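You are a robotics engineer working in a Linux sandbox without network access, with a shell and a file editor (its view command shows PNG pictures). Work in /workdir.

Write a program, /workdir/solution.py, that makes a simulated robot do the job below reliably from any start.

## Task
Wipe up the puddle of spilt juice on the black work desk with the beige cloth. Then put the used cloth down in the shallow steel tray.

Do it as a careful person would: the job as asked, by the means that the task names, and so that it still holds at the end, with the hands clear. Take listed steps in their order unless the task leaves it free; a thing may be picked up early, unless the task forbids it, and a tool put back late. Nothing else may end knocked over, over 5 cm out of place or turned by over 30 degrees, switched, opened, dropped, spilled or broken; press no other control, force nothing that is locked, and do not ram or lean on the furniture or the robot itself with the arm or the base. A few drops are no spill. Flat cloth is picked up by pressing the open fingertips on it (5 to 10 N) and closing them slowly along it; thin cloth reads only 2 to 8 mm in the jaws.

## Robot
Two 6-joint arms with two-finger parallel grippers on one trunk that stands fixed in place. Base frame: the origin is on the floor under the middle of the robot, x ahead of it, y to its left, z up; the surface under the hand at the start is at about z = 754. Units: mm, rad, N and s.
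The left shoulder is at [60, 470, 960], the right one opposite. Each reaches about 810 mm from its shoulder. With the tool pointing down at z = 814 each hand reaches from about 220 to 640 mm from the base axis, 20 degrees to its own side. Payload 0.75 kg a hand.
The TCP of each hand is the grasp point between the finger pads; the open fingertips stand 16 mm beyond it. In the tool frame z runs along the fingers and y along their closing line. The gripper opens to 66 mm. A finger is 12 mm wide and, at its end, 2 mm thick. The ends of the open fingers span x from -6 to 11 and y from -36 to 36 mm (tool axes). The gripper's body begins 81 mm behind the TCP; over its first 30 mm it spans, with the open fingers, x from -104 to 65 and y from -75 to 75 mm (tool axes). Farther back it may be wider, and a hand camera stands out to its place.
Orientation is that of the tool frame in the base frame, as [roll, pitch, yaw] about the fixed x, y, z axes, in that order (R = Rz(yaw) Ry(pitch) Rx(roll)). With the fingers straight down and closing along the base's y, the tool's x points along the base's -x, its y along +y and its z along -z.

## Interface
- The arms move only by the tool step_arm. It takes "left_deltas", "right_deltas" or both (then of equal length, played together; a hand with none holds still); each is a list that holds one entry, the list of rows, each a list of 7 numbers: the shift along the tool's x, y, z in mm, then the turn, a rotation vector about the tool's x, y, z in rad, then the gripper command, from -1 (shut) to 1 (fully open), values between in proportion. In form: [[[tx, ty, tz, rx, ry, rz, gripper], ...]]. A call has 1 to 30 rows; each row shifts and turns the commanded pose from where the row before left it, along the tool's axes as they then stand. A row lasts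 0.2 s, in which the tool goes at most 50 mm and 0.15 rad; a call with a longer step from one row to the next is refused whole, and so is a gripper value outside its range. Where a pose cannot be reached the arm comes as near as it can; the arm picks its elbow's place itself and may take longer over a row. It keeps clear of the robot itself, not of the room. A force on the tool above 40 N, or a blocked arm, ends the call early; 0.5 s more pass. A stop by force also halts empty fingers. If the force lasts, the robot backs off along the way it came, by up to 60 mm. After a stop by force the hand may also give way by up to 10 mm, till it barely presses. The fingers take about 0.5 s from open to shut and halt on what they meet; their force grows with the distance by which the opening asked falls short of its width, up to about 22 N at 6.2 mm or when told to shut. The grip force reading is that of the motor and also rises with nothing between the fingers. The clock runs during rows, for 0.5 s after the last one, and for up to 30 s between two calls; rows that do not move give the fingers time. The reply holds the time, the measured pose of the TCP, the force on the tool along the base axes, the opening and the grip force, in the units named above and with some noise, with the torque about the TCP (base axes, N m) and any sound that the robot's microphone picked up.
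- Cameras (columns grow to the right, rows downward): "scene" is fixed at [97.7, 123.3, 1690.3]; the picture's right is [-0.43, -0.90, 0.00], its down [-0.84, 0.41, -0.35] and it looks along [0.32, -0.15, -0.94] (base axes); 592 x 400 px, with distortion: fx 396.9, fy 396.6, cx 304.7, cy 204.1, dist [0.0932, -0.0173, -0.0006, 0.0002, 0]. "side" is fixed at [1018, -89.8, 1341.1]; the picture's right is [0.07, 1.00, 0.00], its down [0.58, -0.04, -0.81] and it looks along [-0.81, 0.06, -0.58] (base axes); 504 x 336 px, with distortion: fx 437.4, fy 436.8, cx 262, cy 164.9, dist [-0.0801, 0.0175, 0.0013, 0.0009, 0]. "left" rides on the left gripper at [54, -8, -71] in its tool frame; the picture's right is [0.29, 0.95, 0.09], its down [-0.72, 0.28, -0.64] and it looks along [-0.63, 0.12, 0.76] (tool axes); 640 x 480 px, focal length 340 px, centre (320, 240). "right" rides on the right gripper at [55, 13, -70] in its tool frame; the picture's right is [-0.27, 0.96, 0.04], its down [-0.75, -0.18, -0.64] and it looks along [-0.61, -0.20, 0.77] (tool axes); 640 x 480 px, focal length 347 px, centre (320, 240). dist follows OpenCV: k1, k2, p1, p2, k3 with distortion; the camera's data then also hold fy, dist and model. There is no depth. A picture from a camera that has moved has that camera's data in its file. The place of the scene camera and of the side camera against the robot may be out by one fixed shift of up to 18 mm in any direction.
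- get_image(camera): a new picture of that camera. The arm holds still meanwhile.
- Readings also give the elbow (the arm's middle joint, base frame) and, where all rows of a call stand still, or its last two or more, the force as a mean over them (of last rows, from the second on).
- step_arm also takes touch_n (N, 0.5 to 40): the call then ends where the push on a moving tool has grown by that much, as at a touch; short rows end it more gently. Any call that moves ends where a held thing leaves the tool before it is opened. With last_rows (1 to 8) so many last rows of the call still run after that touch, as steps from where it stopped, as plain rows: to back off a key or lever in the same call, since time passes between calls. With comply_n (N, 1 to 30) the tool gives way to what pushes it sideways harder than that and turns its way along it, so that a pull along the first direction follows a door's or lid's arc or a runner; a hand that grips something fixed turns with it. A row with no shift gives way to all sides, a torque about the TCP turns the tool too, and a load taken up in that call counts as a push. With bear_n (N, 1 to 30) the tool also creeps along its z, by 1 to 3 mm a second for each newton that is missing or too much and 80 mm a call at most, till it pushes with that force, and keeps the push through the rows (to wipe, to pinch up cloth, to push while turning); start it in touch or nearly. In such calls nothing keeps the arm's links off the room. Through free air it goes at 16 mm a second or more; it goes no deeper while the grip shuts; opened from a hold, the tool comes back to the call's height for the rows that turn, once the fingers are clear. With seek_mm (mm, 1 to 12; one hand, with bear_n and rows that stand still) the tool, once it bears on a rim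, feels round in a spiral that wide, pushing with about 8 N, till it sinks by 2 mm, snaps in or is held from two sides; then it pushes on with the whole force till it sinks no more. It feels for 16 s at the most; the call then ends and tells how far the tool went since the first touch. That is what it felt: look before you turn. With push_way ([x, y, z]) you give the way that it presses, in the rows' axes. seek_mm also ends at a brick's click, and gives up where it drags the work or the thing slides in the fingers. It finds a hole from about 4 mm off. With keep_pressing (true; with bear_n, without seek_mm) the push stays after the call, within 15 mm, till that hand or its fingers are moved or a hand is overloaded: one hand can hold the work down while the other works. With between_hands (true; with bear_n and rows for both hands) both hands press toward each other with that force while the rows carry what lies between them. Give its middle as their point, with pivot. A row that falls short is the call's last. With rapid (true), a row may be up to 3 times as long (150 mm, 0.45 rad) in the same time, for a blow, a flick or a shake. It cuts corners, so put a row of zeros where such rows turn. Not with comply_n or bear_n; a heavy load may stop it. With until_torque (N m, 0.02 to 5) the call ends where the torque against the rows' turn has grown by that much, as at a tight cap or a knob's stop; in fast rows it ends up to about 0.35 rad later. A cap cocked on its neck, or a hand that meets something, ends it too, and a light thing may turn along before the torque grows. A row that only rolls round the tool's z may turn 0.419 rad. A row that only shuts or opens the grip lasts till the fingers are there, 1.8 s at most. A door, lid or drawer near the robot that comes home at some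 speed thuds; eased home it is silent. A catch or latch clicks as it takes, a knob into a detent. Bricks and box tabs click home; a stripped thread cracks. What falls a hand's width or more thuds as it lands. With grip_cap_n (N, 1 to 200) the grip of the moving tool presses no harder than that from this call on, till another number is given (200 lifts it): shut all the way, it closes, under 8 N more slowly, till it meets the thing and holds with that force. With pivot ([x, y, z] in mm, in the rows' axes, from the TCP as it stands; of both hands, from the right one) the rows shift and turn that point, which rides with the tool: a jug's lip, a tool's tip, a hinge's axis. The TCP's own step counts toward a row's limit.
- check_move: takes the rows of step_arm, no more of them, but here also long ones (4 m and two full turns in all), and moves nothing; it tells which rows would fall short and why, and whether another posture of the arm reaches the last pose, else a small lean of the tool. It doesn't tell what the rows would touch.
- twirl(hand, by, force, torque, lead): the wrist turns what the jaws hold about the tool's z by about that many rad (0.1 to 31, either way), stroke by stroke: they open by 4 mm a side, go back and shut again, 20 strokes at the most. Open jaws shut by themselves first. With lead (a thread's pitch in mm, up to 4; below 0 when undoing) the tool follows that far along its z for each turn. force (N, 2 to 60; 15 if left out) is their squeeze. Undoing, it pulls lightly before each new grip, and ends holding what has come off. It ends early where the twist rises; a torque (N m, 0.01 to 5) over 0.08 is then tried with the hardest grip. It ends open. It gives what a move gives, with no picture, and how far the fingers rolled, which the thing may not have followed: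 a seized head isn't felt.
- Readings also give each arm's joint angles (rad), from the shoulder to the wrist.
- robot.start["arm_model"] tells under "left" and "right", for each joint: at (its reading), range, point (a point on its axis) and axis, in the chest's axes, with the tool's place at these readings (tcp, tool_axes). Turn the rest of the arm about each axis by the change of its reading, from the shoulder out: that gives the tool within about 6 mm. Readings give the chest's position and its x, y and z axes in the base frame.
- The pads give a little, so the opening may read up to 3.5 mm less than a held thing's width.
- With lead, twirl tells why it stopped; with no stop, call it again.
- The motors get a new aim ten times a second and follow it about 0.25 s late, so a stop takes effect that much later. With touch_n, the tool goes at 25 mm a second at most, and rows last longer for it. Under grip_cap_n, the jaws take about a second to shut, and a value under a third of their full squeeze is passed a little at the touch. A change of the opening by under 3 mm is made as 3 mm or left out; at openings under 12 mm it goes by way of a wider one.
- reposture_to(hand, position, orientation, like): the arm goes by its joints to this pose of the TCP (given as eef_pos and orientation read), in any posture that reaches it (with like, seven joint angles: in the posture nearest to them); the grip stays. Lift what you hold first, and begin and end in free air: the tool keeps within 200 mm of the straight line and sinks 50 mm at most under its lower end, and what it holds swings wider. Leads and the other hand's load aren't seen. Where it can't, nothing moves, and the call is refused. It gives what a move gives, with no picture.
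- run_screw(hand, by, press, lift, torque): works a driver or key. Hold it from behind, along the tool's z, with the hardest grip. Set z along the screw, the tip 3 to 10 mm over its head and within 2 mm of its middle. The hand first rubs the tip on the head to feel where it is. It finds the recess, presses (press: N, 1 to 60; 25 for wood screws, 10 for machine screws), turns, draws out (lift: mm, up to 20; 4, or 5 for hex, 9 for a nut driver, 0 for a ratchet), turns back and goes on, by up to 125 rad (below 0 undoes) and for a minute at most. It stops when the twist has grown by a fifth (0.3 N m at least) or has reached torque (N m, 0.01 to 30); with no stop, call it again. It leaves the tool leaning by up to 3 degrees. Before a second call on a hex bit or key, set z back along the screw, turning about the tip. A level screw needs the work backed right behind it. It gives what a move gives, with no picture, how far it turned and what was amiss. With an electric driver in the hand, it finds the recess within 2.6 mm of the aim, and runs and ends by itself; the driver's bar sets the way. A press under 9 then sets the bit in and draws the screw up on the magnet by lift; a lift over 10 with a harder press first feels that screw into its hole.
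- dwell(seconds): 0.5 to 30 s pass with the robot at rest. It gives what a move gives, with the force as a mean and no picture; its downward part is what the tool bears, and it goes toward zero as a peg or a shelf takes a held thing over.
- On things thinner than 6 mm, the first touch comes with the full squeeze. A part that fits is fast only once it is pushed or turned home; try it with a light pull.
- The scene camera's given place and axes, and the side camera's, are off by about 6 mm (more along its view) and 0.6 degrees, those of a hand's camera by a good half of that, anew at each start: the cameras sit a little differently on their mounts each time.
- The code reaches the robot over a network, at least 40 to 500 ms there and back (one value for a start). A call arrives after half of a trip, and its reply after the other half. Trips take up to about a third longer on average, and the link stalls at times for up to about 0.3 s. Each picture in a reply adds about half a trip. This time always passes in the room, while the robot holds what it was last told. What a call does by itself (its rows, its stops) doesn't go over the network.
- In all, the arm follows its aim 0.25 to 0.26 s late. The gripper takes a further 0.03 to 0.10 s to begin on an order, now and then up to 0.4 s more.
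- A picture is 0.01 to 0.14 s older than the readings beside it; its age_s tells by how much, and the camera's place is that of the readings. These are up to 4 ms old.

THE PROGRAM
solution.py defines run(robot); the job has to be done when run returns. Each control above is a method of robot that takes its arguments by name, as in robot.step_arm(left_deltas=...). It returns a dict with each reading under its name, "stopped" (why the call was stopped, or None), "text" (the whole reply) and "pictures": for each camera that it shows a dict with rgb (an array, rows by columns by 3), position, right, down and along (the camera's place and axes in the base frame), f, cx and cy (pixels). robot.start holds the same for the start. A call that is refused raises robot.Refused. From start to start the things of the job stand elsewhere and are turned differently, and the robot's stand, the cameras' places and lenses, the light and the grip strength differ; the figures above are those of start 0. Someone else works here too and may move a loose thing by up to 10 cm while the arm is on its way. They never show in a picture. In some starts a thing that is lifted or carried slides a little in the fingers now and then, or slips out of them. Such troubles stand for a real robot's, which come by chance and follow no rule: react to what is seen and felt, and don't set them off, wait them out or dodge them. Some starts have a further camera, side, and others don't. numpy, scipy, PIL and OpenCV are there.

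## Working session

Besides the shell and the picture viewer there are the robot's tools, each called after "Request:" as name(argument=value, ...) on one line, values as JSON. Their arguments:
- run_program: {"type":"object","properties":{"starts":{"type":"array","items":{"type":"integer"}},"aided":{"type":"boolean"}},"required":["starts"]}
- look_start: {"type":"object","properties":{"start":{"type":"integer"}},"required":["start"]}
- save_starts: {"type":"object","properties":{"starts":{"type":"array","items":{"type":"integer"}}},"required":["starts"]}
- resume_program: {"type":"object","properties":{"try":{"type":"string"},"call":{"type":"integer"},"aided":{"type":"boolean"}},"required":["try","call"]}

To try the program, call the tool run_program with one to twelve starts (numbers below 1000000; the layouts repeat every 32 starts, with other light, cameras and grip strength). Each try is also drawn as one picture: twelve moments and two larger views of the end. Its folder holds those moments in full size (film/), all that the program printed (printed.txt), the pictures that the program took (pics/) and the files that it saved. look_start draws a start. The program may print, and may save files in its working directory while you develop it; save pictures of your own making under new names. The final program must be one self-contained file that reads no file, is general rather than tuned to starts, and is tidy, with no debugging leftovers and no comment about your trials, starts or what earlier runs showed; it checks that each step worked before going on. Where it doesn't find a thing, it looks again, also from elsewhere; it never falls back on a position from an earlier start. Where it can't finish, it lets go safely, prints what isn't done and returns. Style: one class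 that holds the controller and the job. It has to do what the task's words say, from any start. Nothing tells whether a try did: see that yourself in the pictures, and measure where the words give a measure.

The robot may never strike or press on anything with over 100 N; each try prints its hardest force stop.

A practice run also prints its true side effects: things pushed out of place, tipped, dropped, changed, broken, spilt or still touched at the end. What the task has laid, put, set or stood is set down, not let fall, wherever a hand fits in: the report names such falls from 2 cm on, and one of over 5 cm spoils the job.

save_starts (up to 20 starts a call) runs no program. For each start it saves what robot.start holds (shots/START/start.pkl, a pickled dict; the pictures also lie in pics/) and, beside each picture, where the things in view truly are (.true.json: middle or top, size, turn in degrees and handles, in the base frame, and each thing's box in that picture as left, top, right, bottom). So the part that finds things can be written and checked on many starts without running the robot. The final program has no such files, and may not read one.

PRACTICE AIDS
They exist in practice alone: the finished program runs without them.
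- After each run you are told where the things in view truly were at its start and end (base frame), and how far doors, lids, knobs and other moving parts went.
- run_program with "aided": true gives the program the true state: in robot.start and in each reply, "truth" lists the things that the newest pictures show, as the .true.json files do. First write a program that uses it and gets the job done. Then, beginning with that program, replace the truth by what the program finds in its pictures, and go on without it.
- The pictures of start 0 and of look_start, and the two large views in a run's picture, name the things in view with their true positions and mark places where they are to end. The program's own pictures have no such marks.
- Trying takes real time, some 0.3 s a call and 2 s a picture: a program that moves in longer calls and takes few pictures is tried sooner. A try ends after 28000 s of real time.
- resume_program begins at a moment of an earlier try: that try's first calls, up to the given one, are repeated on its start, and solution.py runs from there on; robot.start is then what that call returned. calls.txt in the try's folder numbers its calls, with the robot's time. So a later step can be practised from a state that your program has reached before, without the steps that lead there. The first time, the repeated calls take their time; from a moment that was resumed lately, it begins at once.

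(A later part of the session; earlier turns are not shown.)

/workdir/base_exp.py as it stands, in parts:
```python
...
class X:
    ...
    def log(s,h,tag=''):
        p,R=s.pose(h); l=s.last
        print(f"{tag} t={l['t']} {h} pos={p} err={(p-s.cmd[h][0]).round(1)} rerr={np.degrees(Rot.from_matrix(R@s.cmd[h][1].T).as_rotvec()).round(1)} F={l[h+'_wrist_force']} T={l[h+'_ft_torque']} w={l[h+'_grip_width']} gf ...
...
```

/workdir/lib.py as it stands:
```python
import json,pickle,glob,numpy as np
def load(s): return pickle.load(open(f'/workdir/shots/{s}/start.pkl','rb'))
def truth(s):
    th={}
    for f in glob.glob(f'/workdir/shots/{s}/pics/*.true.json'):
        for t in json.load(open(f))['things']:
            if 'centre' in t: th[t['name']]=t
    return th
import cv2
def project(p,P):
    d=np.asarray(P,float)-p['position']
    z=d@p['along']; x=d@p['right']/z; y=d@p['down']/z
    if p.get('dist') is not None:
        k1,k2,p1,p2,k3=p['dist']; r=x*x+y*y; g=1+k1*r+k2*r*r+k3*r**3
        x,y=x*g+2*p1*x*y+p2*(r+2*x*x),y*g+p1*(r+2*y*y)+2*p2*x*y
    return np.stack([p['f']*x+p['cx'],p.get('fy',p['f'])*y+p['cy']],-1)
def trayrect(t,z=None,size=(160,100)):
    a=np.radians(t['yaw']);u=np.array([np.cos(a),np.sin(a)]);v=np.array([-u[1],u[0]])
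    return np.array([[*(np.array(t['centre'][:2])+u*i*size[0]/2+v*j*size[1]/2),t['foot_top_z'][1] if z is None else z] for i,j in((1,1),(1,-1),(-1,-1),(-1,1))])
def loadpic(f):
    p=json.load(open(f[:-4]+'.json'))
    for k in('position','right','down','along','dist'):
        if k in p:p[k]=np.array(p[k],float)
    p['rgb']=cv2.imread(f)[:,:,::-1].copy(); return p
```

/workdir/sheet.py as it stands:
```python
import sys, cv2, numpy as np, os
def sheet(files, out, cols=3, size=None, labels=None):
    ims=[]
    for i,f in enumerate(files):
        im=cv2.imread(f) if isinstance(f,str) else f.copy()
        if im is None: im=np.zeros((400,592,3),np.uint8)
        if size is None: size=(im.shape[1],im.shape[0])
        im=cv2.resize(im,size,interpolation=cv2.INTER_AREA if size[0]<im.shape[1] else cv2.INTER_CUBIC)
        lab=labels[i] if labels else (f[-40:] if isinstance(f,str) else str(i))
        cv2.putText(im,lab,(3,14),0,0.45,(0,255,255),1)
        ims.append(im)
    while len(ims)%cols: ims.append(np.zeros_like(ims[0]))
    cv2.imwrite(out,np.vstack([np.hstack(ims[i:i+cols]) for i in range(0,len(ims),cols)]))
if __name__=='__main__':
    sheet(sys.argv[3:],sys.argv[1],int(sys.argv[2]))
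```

View /workdir/view/a.png

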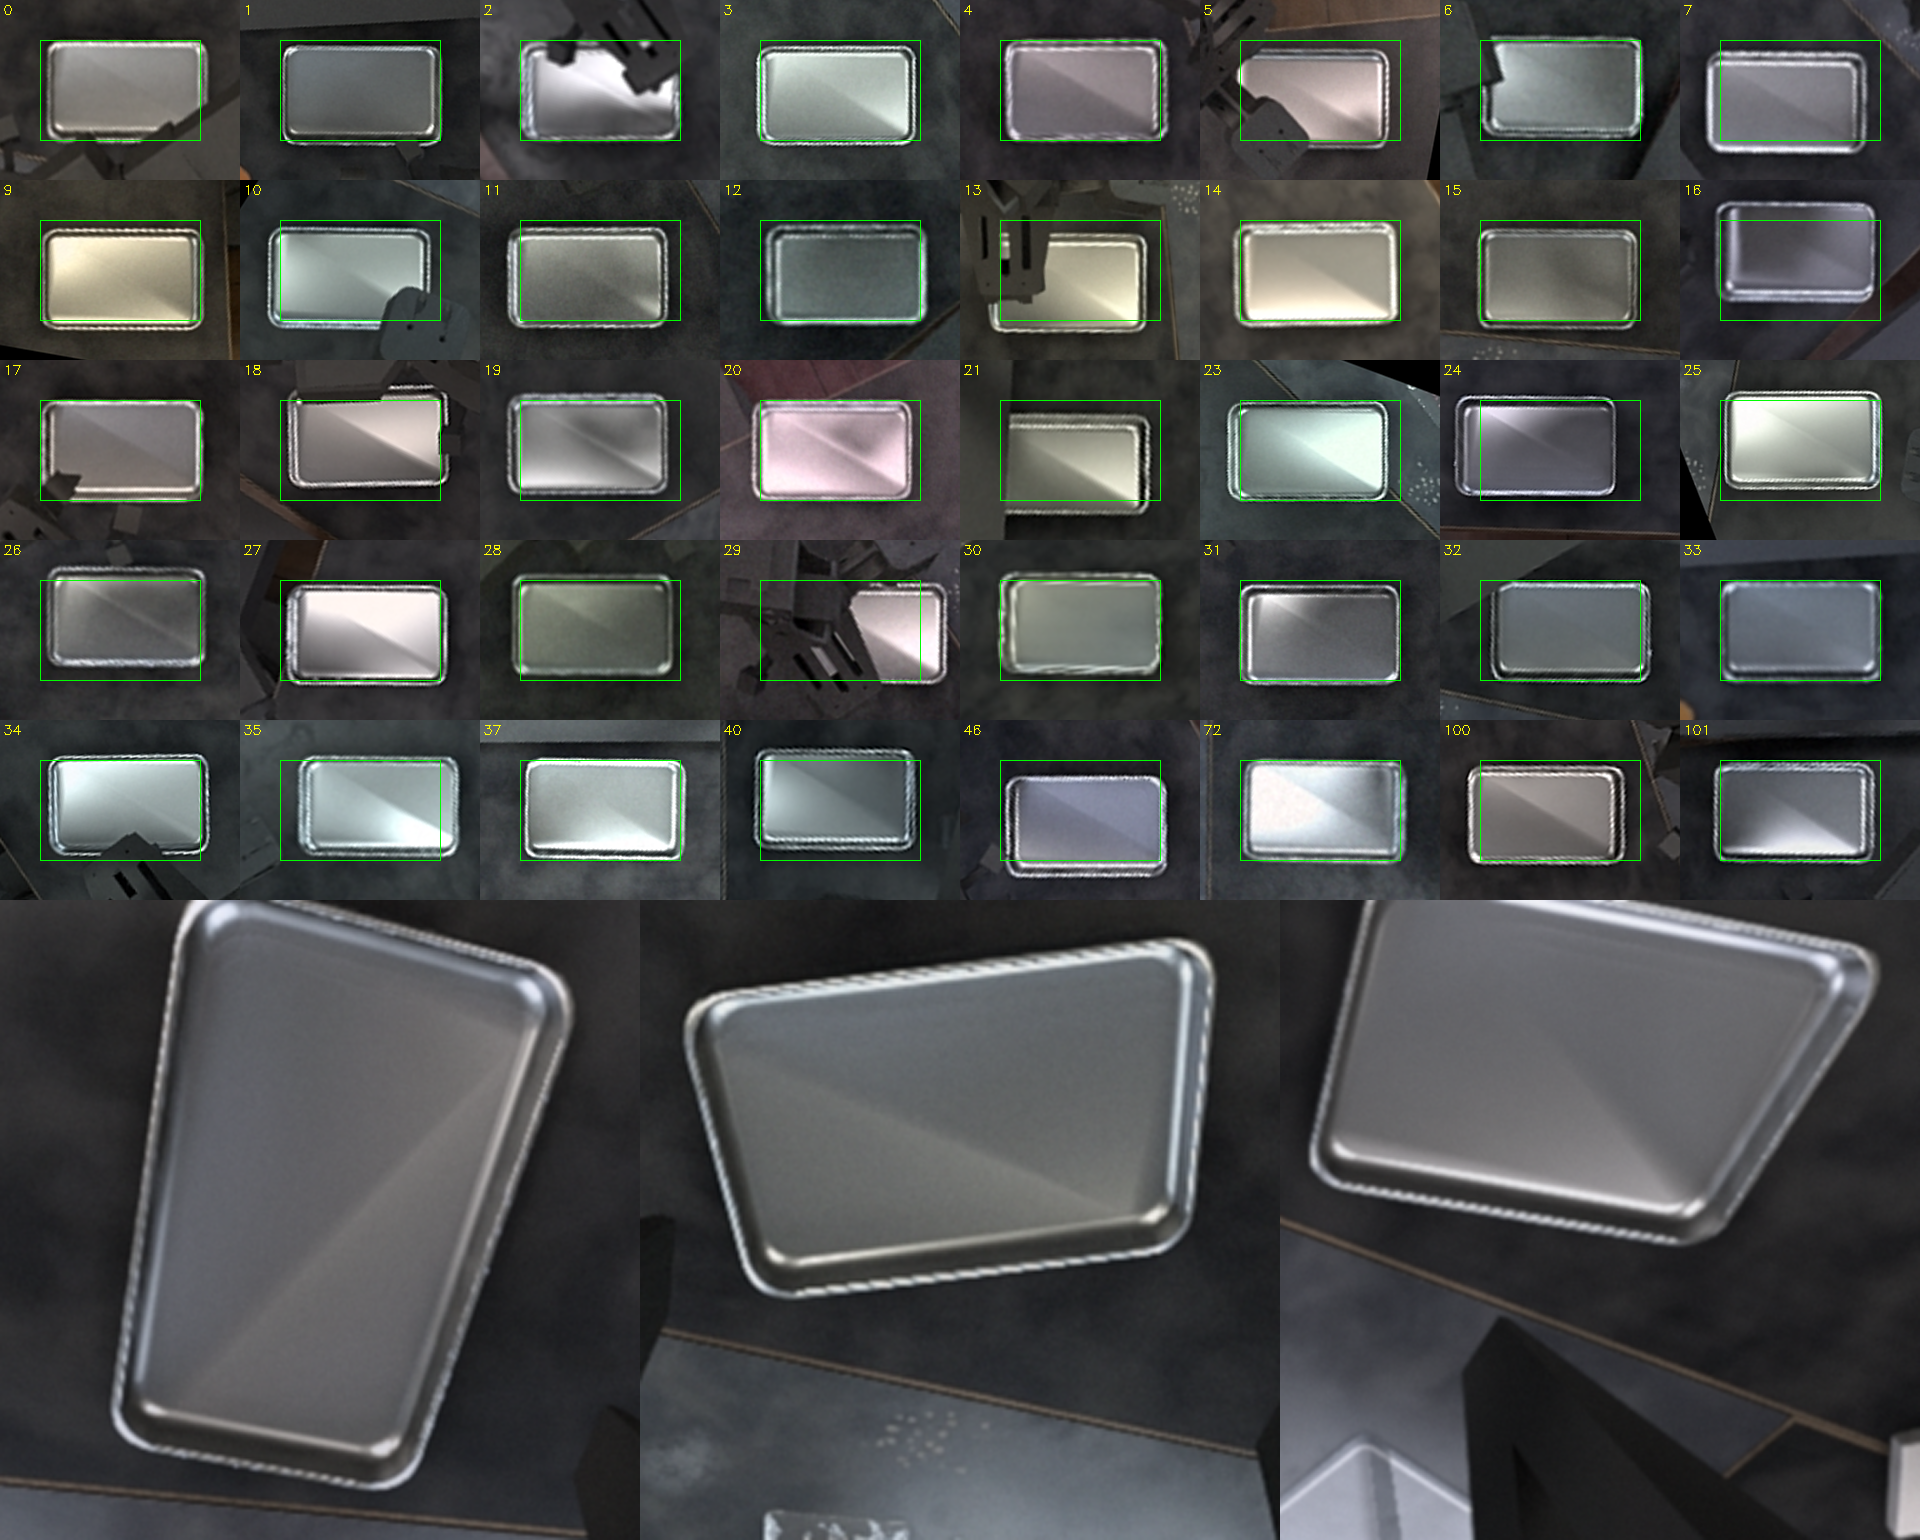

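```bash
cd /workdir && python3 - <<'E'
from lib import *
from sheet import sheet
import os
S=sorted(int(s) for s in os.listdir('shots'))
def feats(rgb):
    L=np.log(cv2.GaussianBlur(rgb.astype(np.float32),(0,0),1.)+4)
    c=np.stack([L[...,0]-L[...,2],L[...,1]-(L[...,0]+L[...,2])/2],-1)
    l=L.mean(-1)
    q=c[::3,::3][(l[::3,::3]>np.log(25))&(l[::3,::3]<np.log(150))]
    m=np.zeros(2)
    for w in(.15,.12,.1,.1,.1,.1):
        k=np.exp(-((q-m)**2).sum(1)/2/w/w); m=k@q/k.sum()
    return l,c-m,m
ims=[]
for s in S:
    th=truth(s);d=load(s);p=d['pictures']['scene']
    l,c,m=feats(p['rgb'])
    def at(P,r=4):
        u,v=project(p,P).round().astype(int)
        if not(r<u<590-r and r<v<398-r): return '-'
        return '%3d %5.2f %5.2f'%(np.exp(np.median(l[v-r:v+r,u-r:u+r])),*np.median(c[v-r:v+r,u-r:u+r].reshape(-1,2),0))
    o=[f'{s:3d} grey {m[0]:5.2f} {m[1]:5.2f}']
    for n in('beige cloth','steel tool tray','black bead pouch'):
        if n in th:o.append(n[:5]+' '+at(th[n]['centre']))
    if 'beige cloth' in th:
        C=np.array(th['beige cloth']['corners']);cc=np.array(th['beige cloth']['centre'])
        sc=cv2.blur(c[...,0]*np.exp(l),(9,9));v,u=np.unravel_index(sc.argmax(),sc.shape)
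        o.append('pud %3d %5.2f %5.2f'%(np.exp(l[v,u]),*c[v,u]))
    if s<40 or s%4==0: print(' | '.join(o))
    if s in(0,9,10,12,14,16,20,22,28,30,122,125):
        ims.append(np.clip(np.stack([(l-3)*90,128+c[...,1]*600,c[...,0]*500],-1),0,255).astype(np.uint8))
sheet(ims,'view/a.png',4,(480,324))
E
```

```text
  0 grey  0.10  0.00 | beige 191  0.14  0.02 | steel 129 -0.03  0.00 | black 212 -0.03 -0.00 | pud 108  0.85  0.04
  1 grey -0.02  0.01 | beige 190  0.15  0.02 | steel  99 -0.03  0.01 | black 169 -0.01  0.00 | pud  94  0.98  0.04
  2 grey -0.05 -0.03 | beige 227  0.16  0.02 | steel 207  0.04  0.01 | black 199 -0.01 -0.00 | pud 121  0.79  0.05
  3 grey -0.06  0.03 | beige 215  0.16  0.04 | steel 180  0.04  0.02 | pud 102  1.09  0.12
  4 grey  0.02 -0.06 | beige 202  0.16  0.03 | steel 118  0.01  0.00 | black 190 -0.02 -0.01 | pud  96  1.09  0.21
  5 grey  0.06 -0.04 | beige 158  0.11  0.02 | steel 188  0.04  0.01 | black 171 -0.06 -0.01 | pud  99  0.93  0.15
  6 grey -0.08  0.02 | beige 178  0.19  0.03 | steel 135  0.02  0.00 | black 185  0.01  0.00 | pud  95  0.95  0.07
  7 grey -0.07 -0.04 | beige 203  0.18  0.02 | steel 138  0.03  0.00 | black 200  0.01 -0.00 | pud 101  0.93  0.02
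  8 grey -0.03 -0.01
  9 grey  0.18  0.04 | beige 183  0.14  0.03 | steel 174  0.03  0.02 | black 155 -0.04 -0.00 | pud  85  1.13  0.16
 10 grey -0.11  0.04 | beige 182  0.14  0.01 | steel 162  0.06  0.02 | black 175 -0.01  0.00 | pud 105  0.73  0.02
 11 grey -0.00  0.02 | beige 172  0.18  0.03 | steel 112  0.05  0.02 | black 165  0.01  0.00 | pud 101  1.08  0.14
 12 grey -0.13  0.05 | beige 162  0.18  0.02 | steel  89  0.04  0.01 | black 184  0.00 -0.00 | pud  88  1.15  0.03
 13 grey  0.12  0.04 | beige 206  0.17  0.02 | steel 170  0.06  0.02 | black 173 -0.01  0.00 | pud  93  1.50  0.25
 14 grey  0.14  0.02 | beige 251 -0.06  0.02 | steel 160 -0.00  0.01 | pud 130  0.99  0.05
 15 grey  0.06  0.02 | beige 181  0.16  0.02 | steel  89  0.03  0.02 | black 171 -0.02  0.00 | pud  85  1.01  0.06
 16 grey -0.13 -0.06 | beige 187  0.18  0.02 | steel 106  0.04  0.01 | black 175  0.01  0.00 | pud  99  1.21  0.14
 17 grey  0.10 -0.02 | beige 154  0.15  0.03 | steel 111 -0.02  0.00 | black 194 -0.01  0.00 | pud  95  1.29  0.23
 18 grey  0.05 -0.03 | beige 194  0.17  0.03 | steel 120  0.03  0.01 | black 185 -0.01 -0.00 | pud  99  0.99  0.04
 19 grey -0.02 -0.01 | beige 162  0.15  0.03 | steel 110  0.03  0.01 | black 153 -0.01 -0.00 | pud  87  0.87  0.08
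 20 grey  0.05 -0.10 | beige 221  0.10  0.02 | steel 174  0.03  0.01 | black 233 -0.01  0.02 | pud 118  1.01  0.21
 21 grey  0.09  0.05 | beige 194  0.17  0.04 | steel 164  0.02  0.00 | black 187 -0.01 -0.00 | pud  90  1.21  0.24
 22 grey -0.07 -0.06 | beige 222  0.13  0.02 | pud 133  0.76 -0.04
 23 grey -0.12  0.05 | beige 212  0.20  0.04 | steel 248  0.08  0.01 | black 196  0.02  0.01 | pud 107  1.29  0.28
 24 grey -0.11 -0.05 | beige  52  0.04  0.01 | steel  89  0.04  0.01 | black 211  0.01 -0.00 | pud  87  1.04  0.04
 25 grey -0.01  0.03 | beige 195  0.12  0.02 | steel 170  0.03  0.01 | black - | pud  95  1.14  0.20
 26 grey -0.01 -0.00 | beige 208  0.15  0.02 | steel  93  0.01  0.00 | black 190 -0.00  0.01 | pud 114  0.85  0.03
 27 grey -0.01 -0.03 | beige 198  0.15  0.02 | steel 185  0.03  0.01 | black 190 -0.00  0.01 | pud  99  1.03  0.17
 28 grey  0.05  0.07 | beige 160  0.14  0.03 | steel  93 -0.00  0.00 | black 164 -0.03 -0.00 | pud  88  1.33  0.35
 29 grey  0.03 -0.05 | beige 190  0.14  0.02 | steel  44  0.03  0.01 | black 168 -0.03 -0.00 | pud  98  1.17  0.16
 30 grey  0.07  0.05 | beige 205  0.08  0.02 | steel 126 -0.06  0.01 | pud  94  1.25  0.27
 31 grey -0.07 -0.02 | beige 205  0.19  0.04 | steel  95  0.03  0.02 | black 193  0.01  0.00 | pud 106  1.12  0.15
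 32 grey -0.06  0.02 | beige 170  0.16  0.02 | steel 105 -0.03 -0.00 | black  46  0.02  0.01 | pud  73  1.82 -0.43
 33 grey -0.18 -0.02 | beige 194  0.18  0.03 | steel 111  0.02  0.02 | black 193 -0.01  0.01 | pud  93  1.01  0.12
 34 grey -0.12  0.03 | beige 183  0.15  0.02 | steel 157  0.04  0.01 | black 178 -0.01 -0.00 | pud  97  0.72 -0.03
 35 grey -0.13  0.03 | beige 211  0.16  0.03 | steel 193  0.03  0.01 | pud 112  1.05  0.08
 37 grey -0.08  0.02 | beige 257  0.07 -0.02 | steel 190  0.03  0.02 | black 257  0.07 -0.02 | pud 145  0.89  0.04
 40 grey -0.16  0.03 | beige 167  0.17  0.02 | steel 124  0.04  0.01 | black 162  0.01 -0.00 | pud  81  1.32  0.25
 72 grey -0.14 -0.00 | beige 210  0.16  0.02 | steel 247  0.12  0.01 | black 196  0.01  0.01 | pud 105  0.89 -0.05
100 grey  0.05 -0.02 | beige 186  0.15  0.02 | steel 143  0.01  0.00 | black 193  0.00  0.00 | pud 112  0.91  0.12
104 grey -0.08 -0.02 | beige 172  0.20  0.03 | steel 111  0.04  0.01 | black 150  0.03  0.01 | pud  76  1.52  0.30
108 grey -0.01 -0.01 | beige 168  0.12  0.01 | steel  98 -0.03  0.00 | black 176 -0.03 -0.00 | pud  95  1.22  0.07
112 grey -0.14  0.01 | beige 214  0.19  0.03 | steel 155  0.03  0.01 | black 176  0.02  0.00 | pud  99  1.38  0.18
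116 grey -0.09  0.02 | beige 218  0.17  0.03 | steel 222  0.03  0.01 | black 191 -0.00  0.00 | pud 114  1.07  0.02
120 grey -0.14  0.02 | beige 172  0.21  0.03 | steel 141  0.04  0.01 | black 162  0.02  0.01 | pud  94  1.24  0.21
124 grey -0.03 -0.05 | beige 191  0.18  0.04 | steel 165  0.04  0.01 | black - | pud 117  1.07  0.13
128 grey  0.07 -0.04 | beige 187  0.16  0.02 | steel 119 -0.03  0.00 | black 187 -0.01 -0.00 | pud 100  0.78  0.01
132 grey -0.26 -0.02 | beige 178  0.21  0.03 | steel 106  0.04  0.02 | black 221  0.03  0.02 | pud 113  1.27  0.17
136 grey -0.01 -0.04
```

View /workdir/view/a.png

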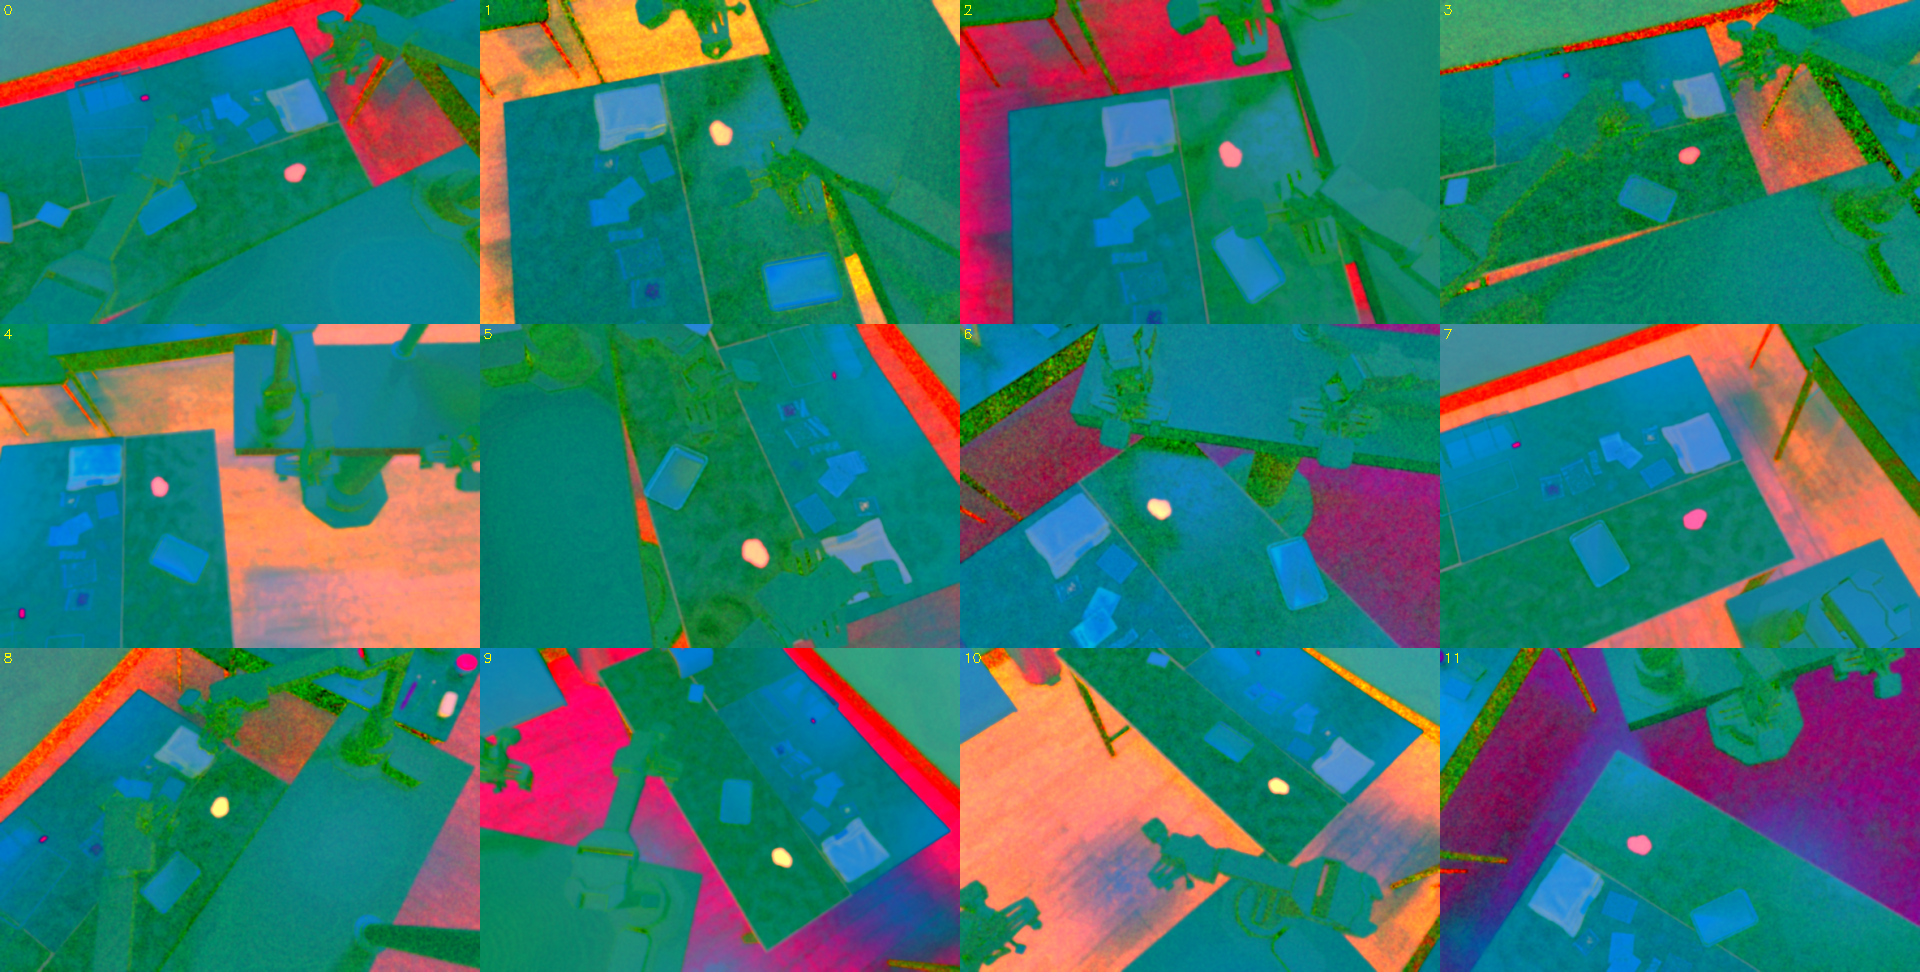

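```bash
cd /workdir && python3 - <<'E'
from lib import *
from sheet import sheet
import os
S=sorted(int(s) for s in os.listdir('shots'))
sat={s:(load(s)['pictures']['scene']['rgb'].min(-1)>225).mean() for s in S}
o=sorted(S,key=lambda s:-sat[s])[:8]
sat={s:np.percentile(load(s)['pictures']['right']['rgb'].min(-1),95) for s in S}
o2=sorted(S,key=lambda s:-sat[s])[:4]
sheet([f'shots/{s}/pics/000_scene.png' for s in o]+[f'shots/{s}/pics/000_right.png' for s in o2],'view/a.png',4,(480,330))
E
```

```text
(no output)
```

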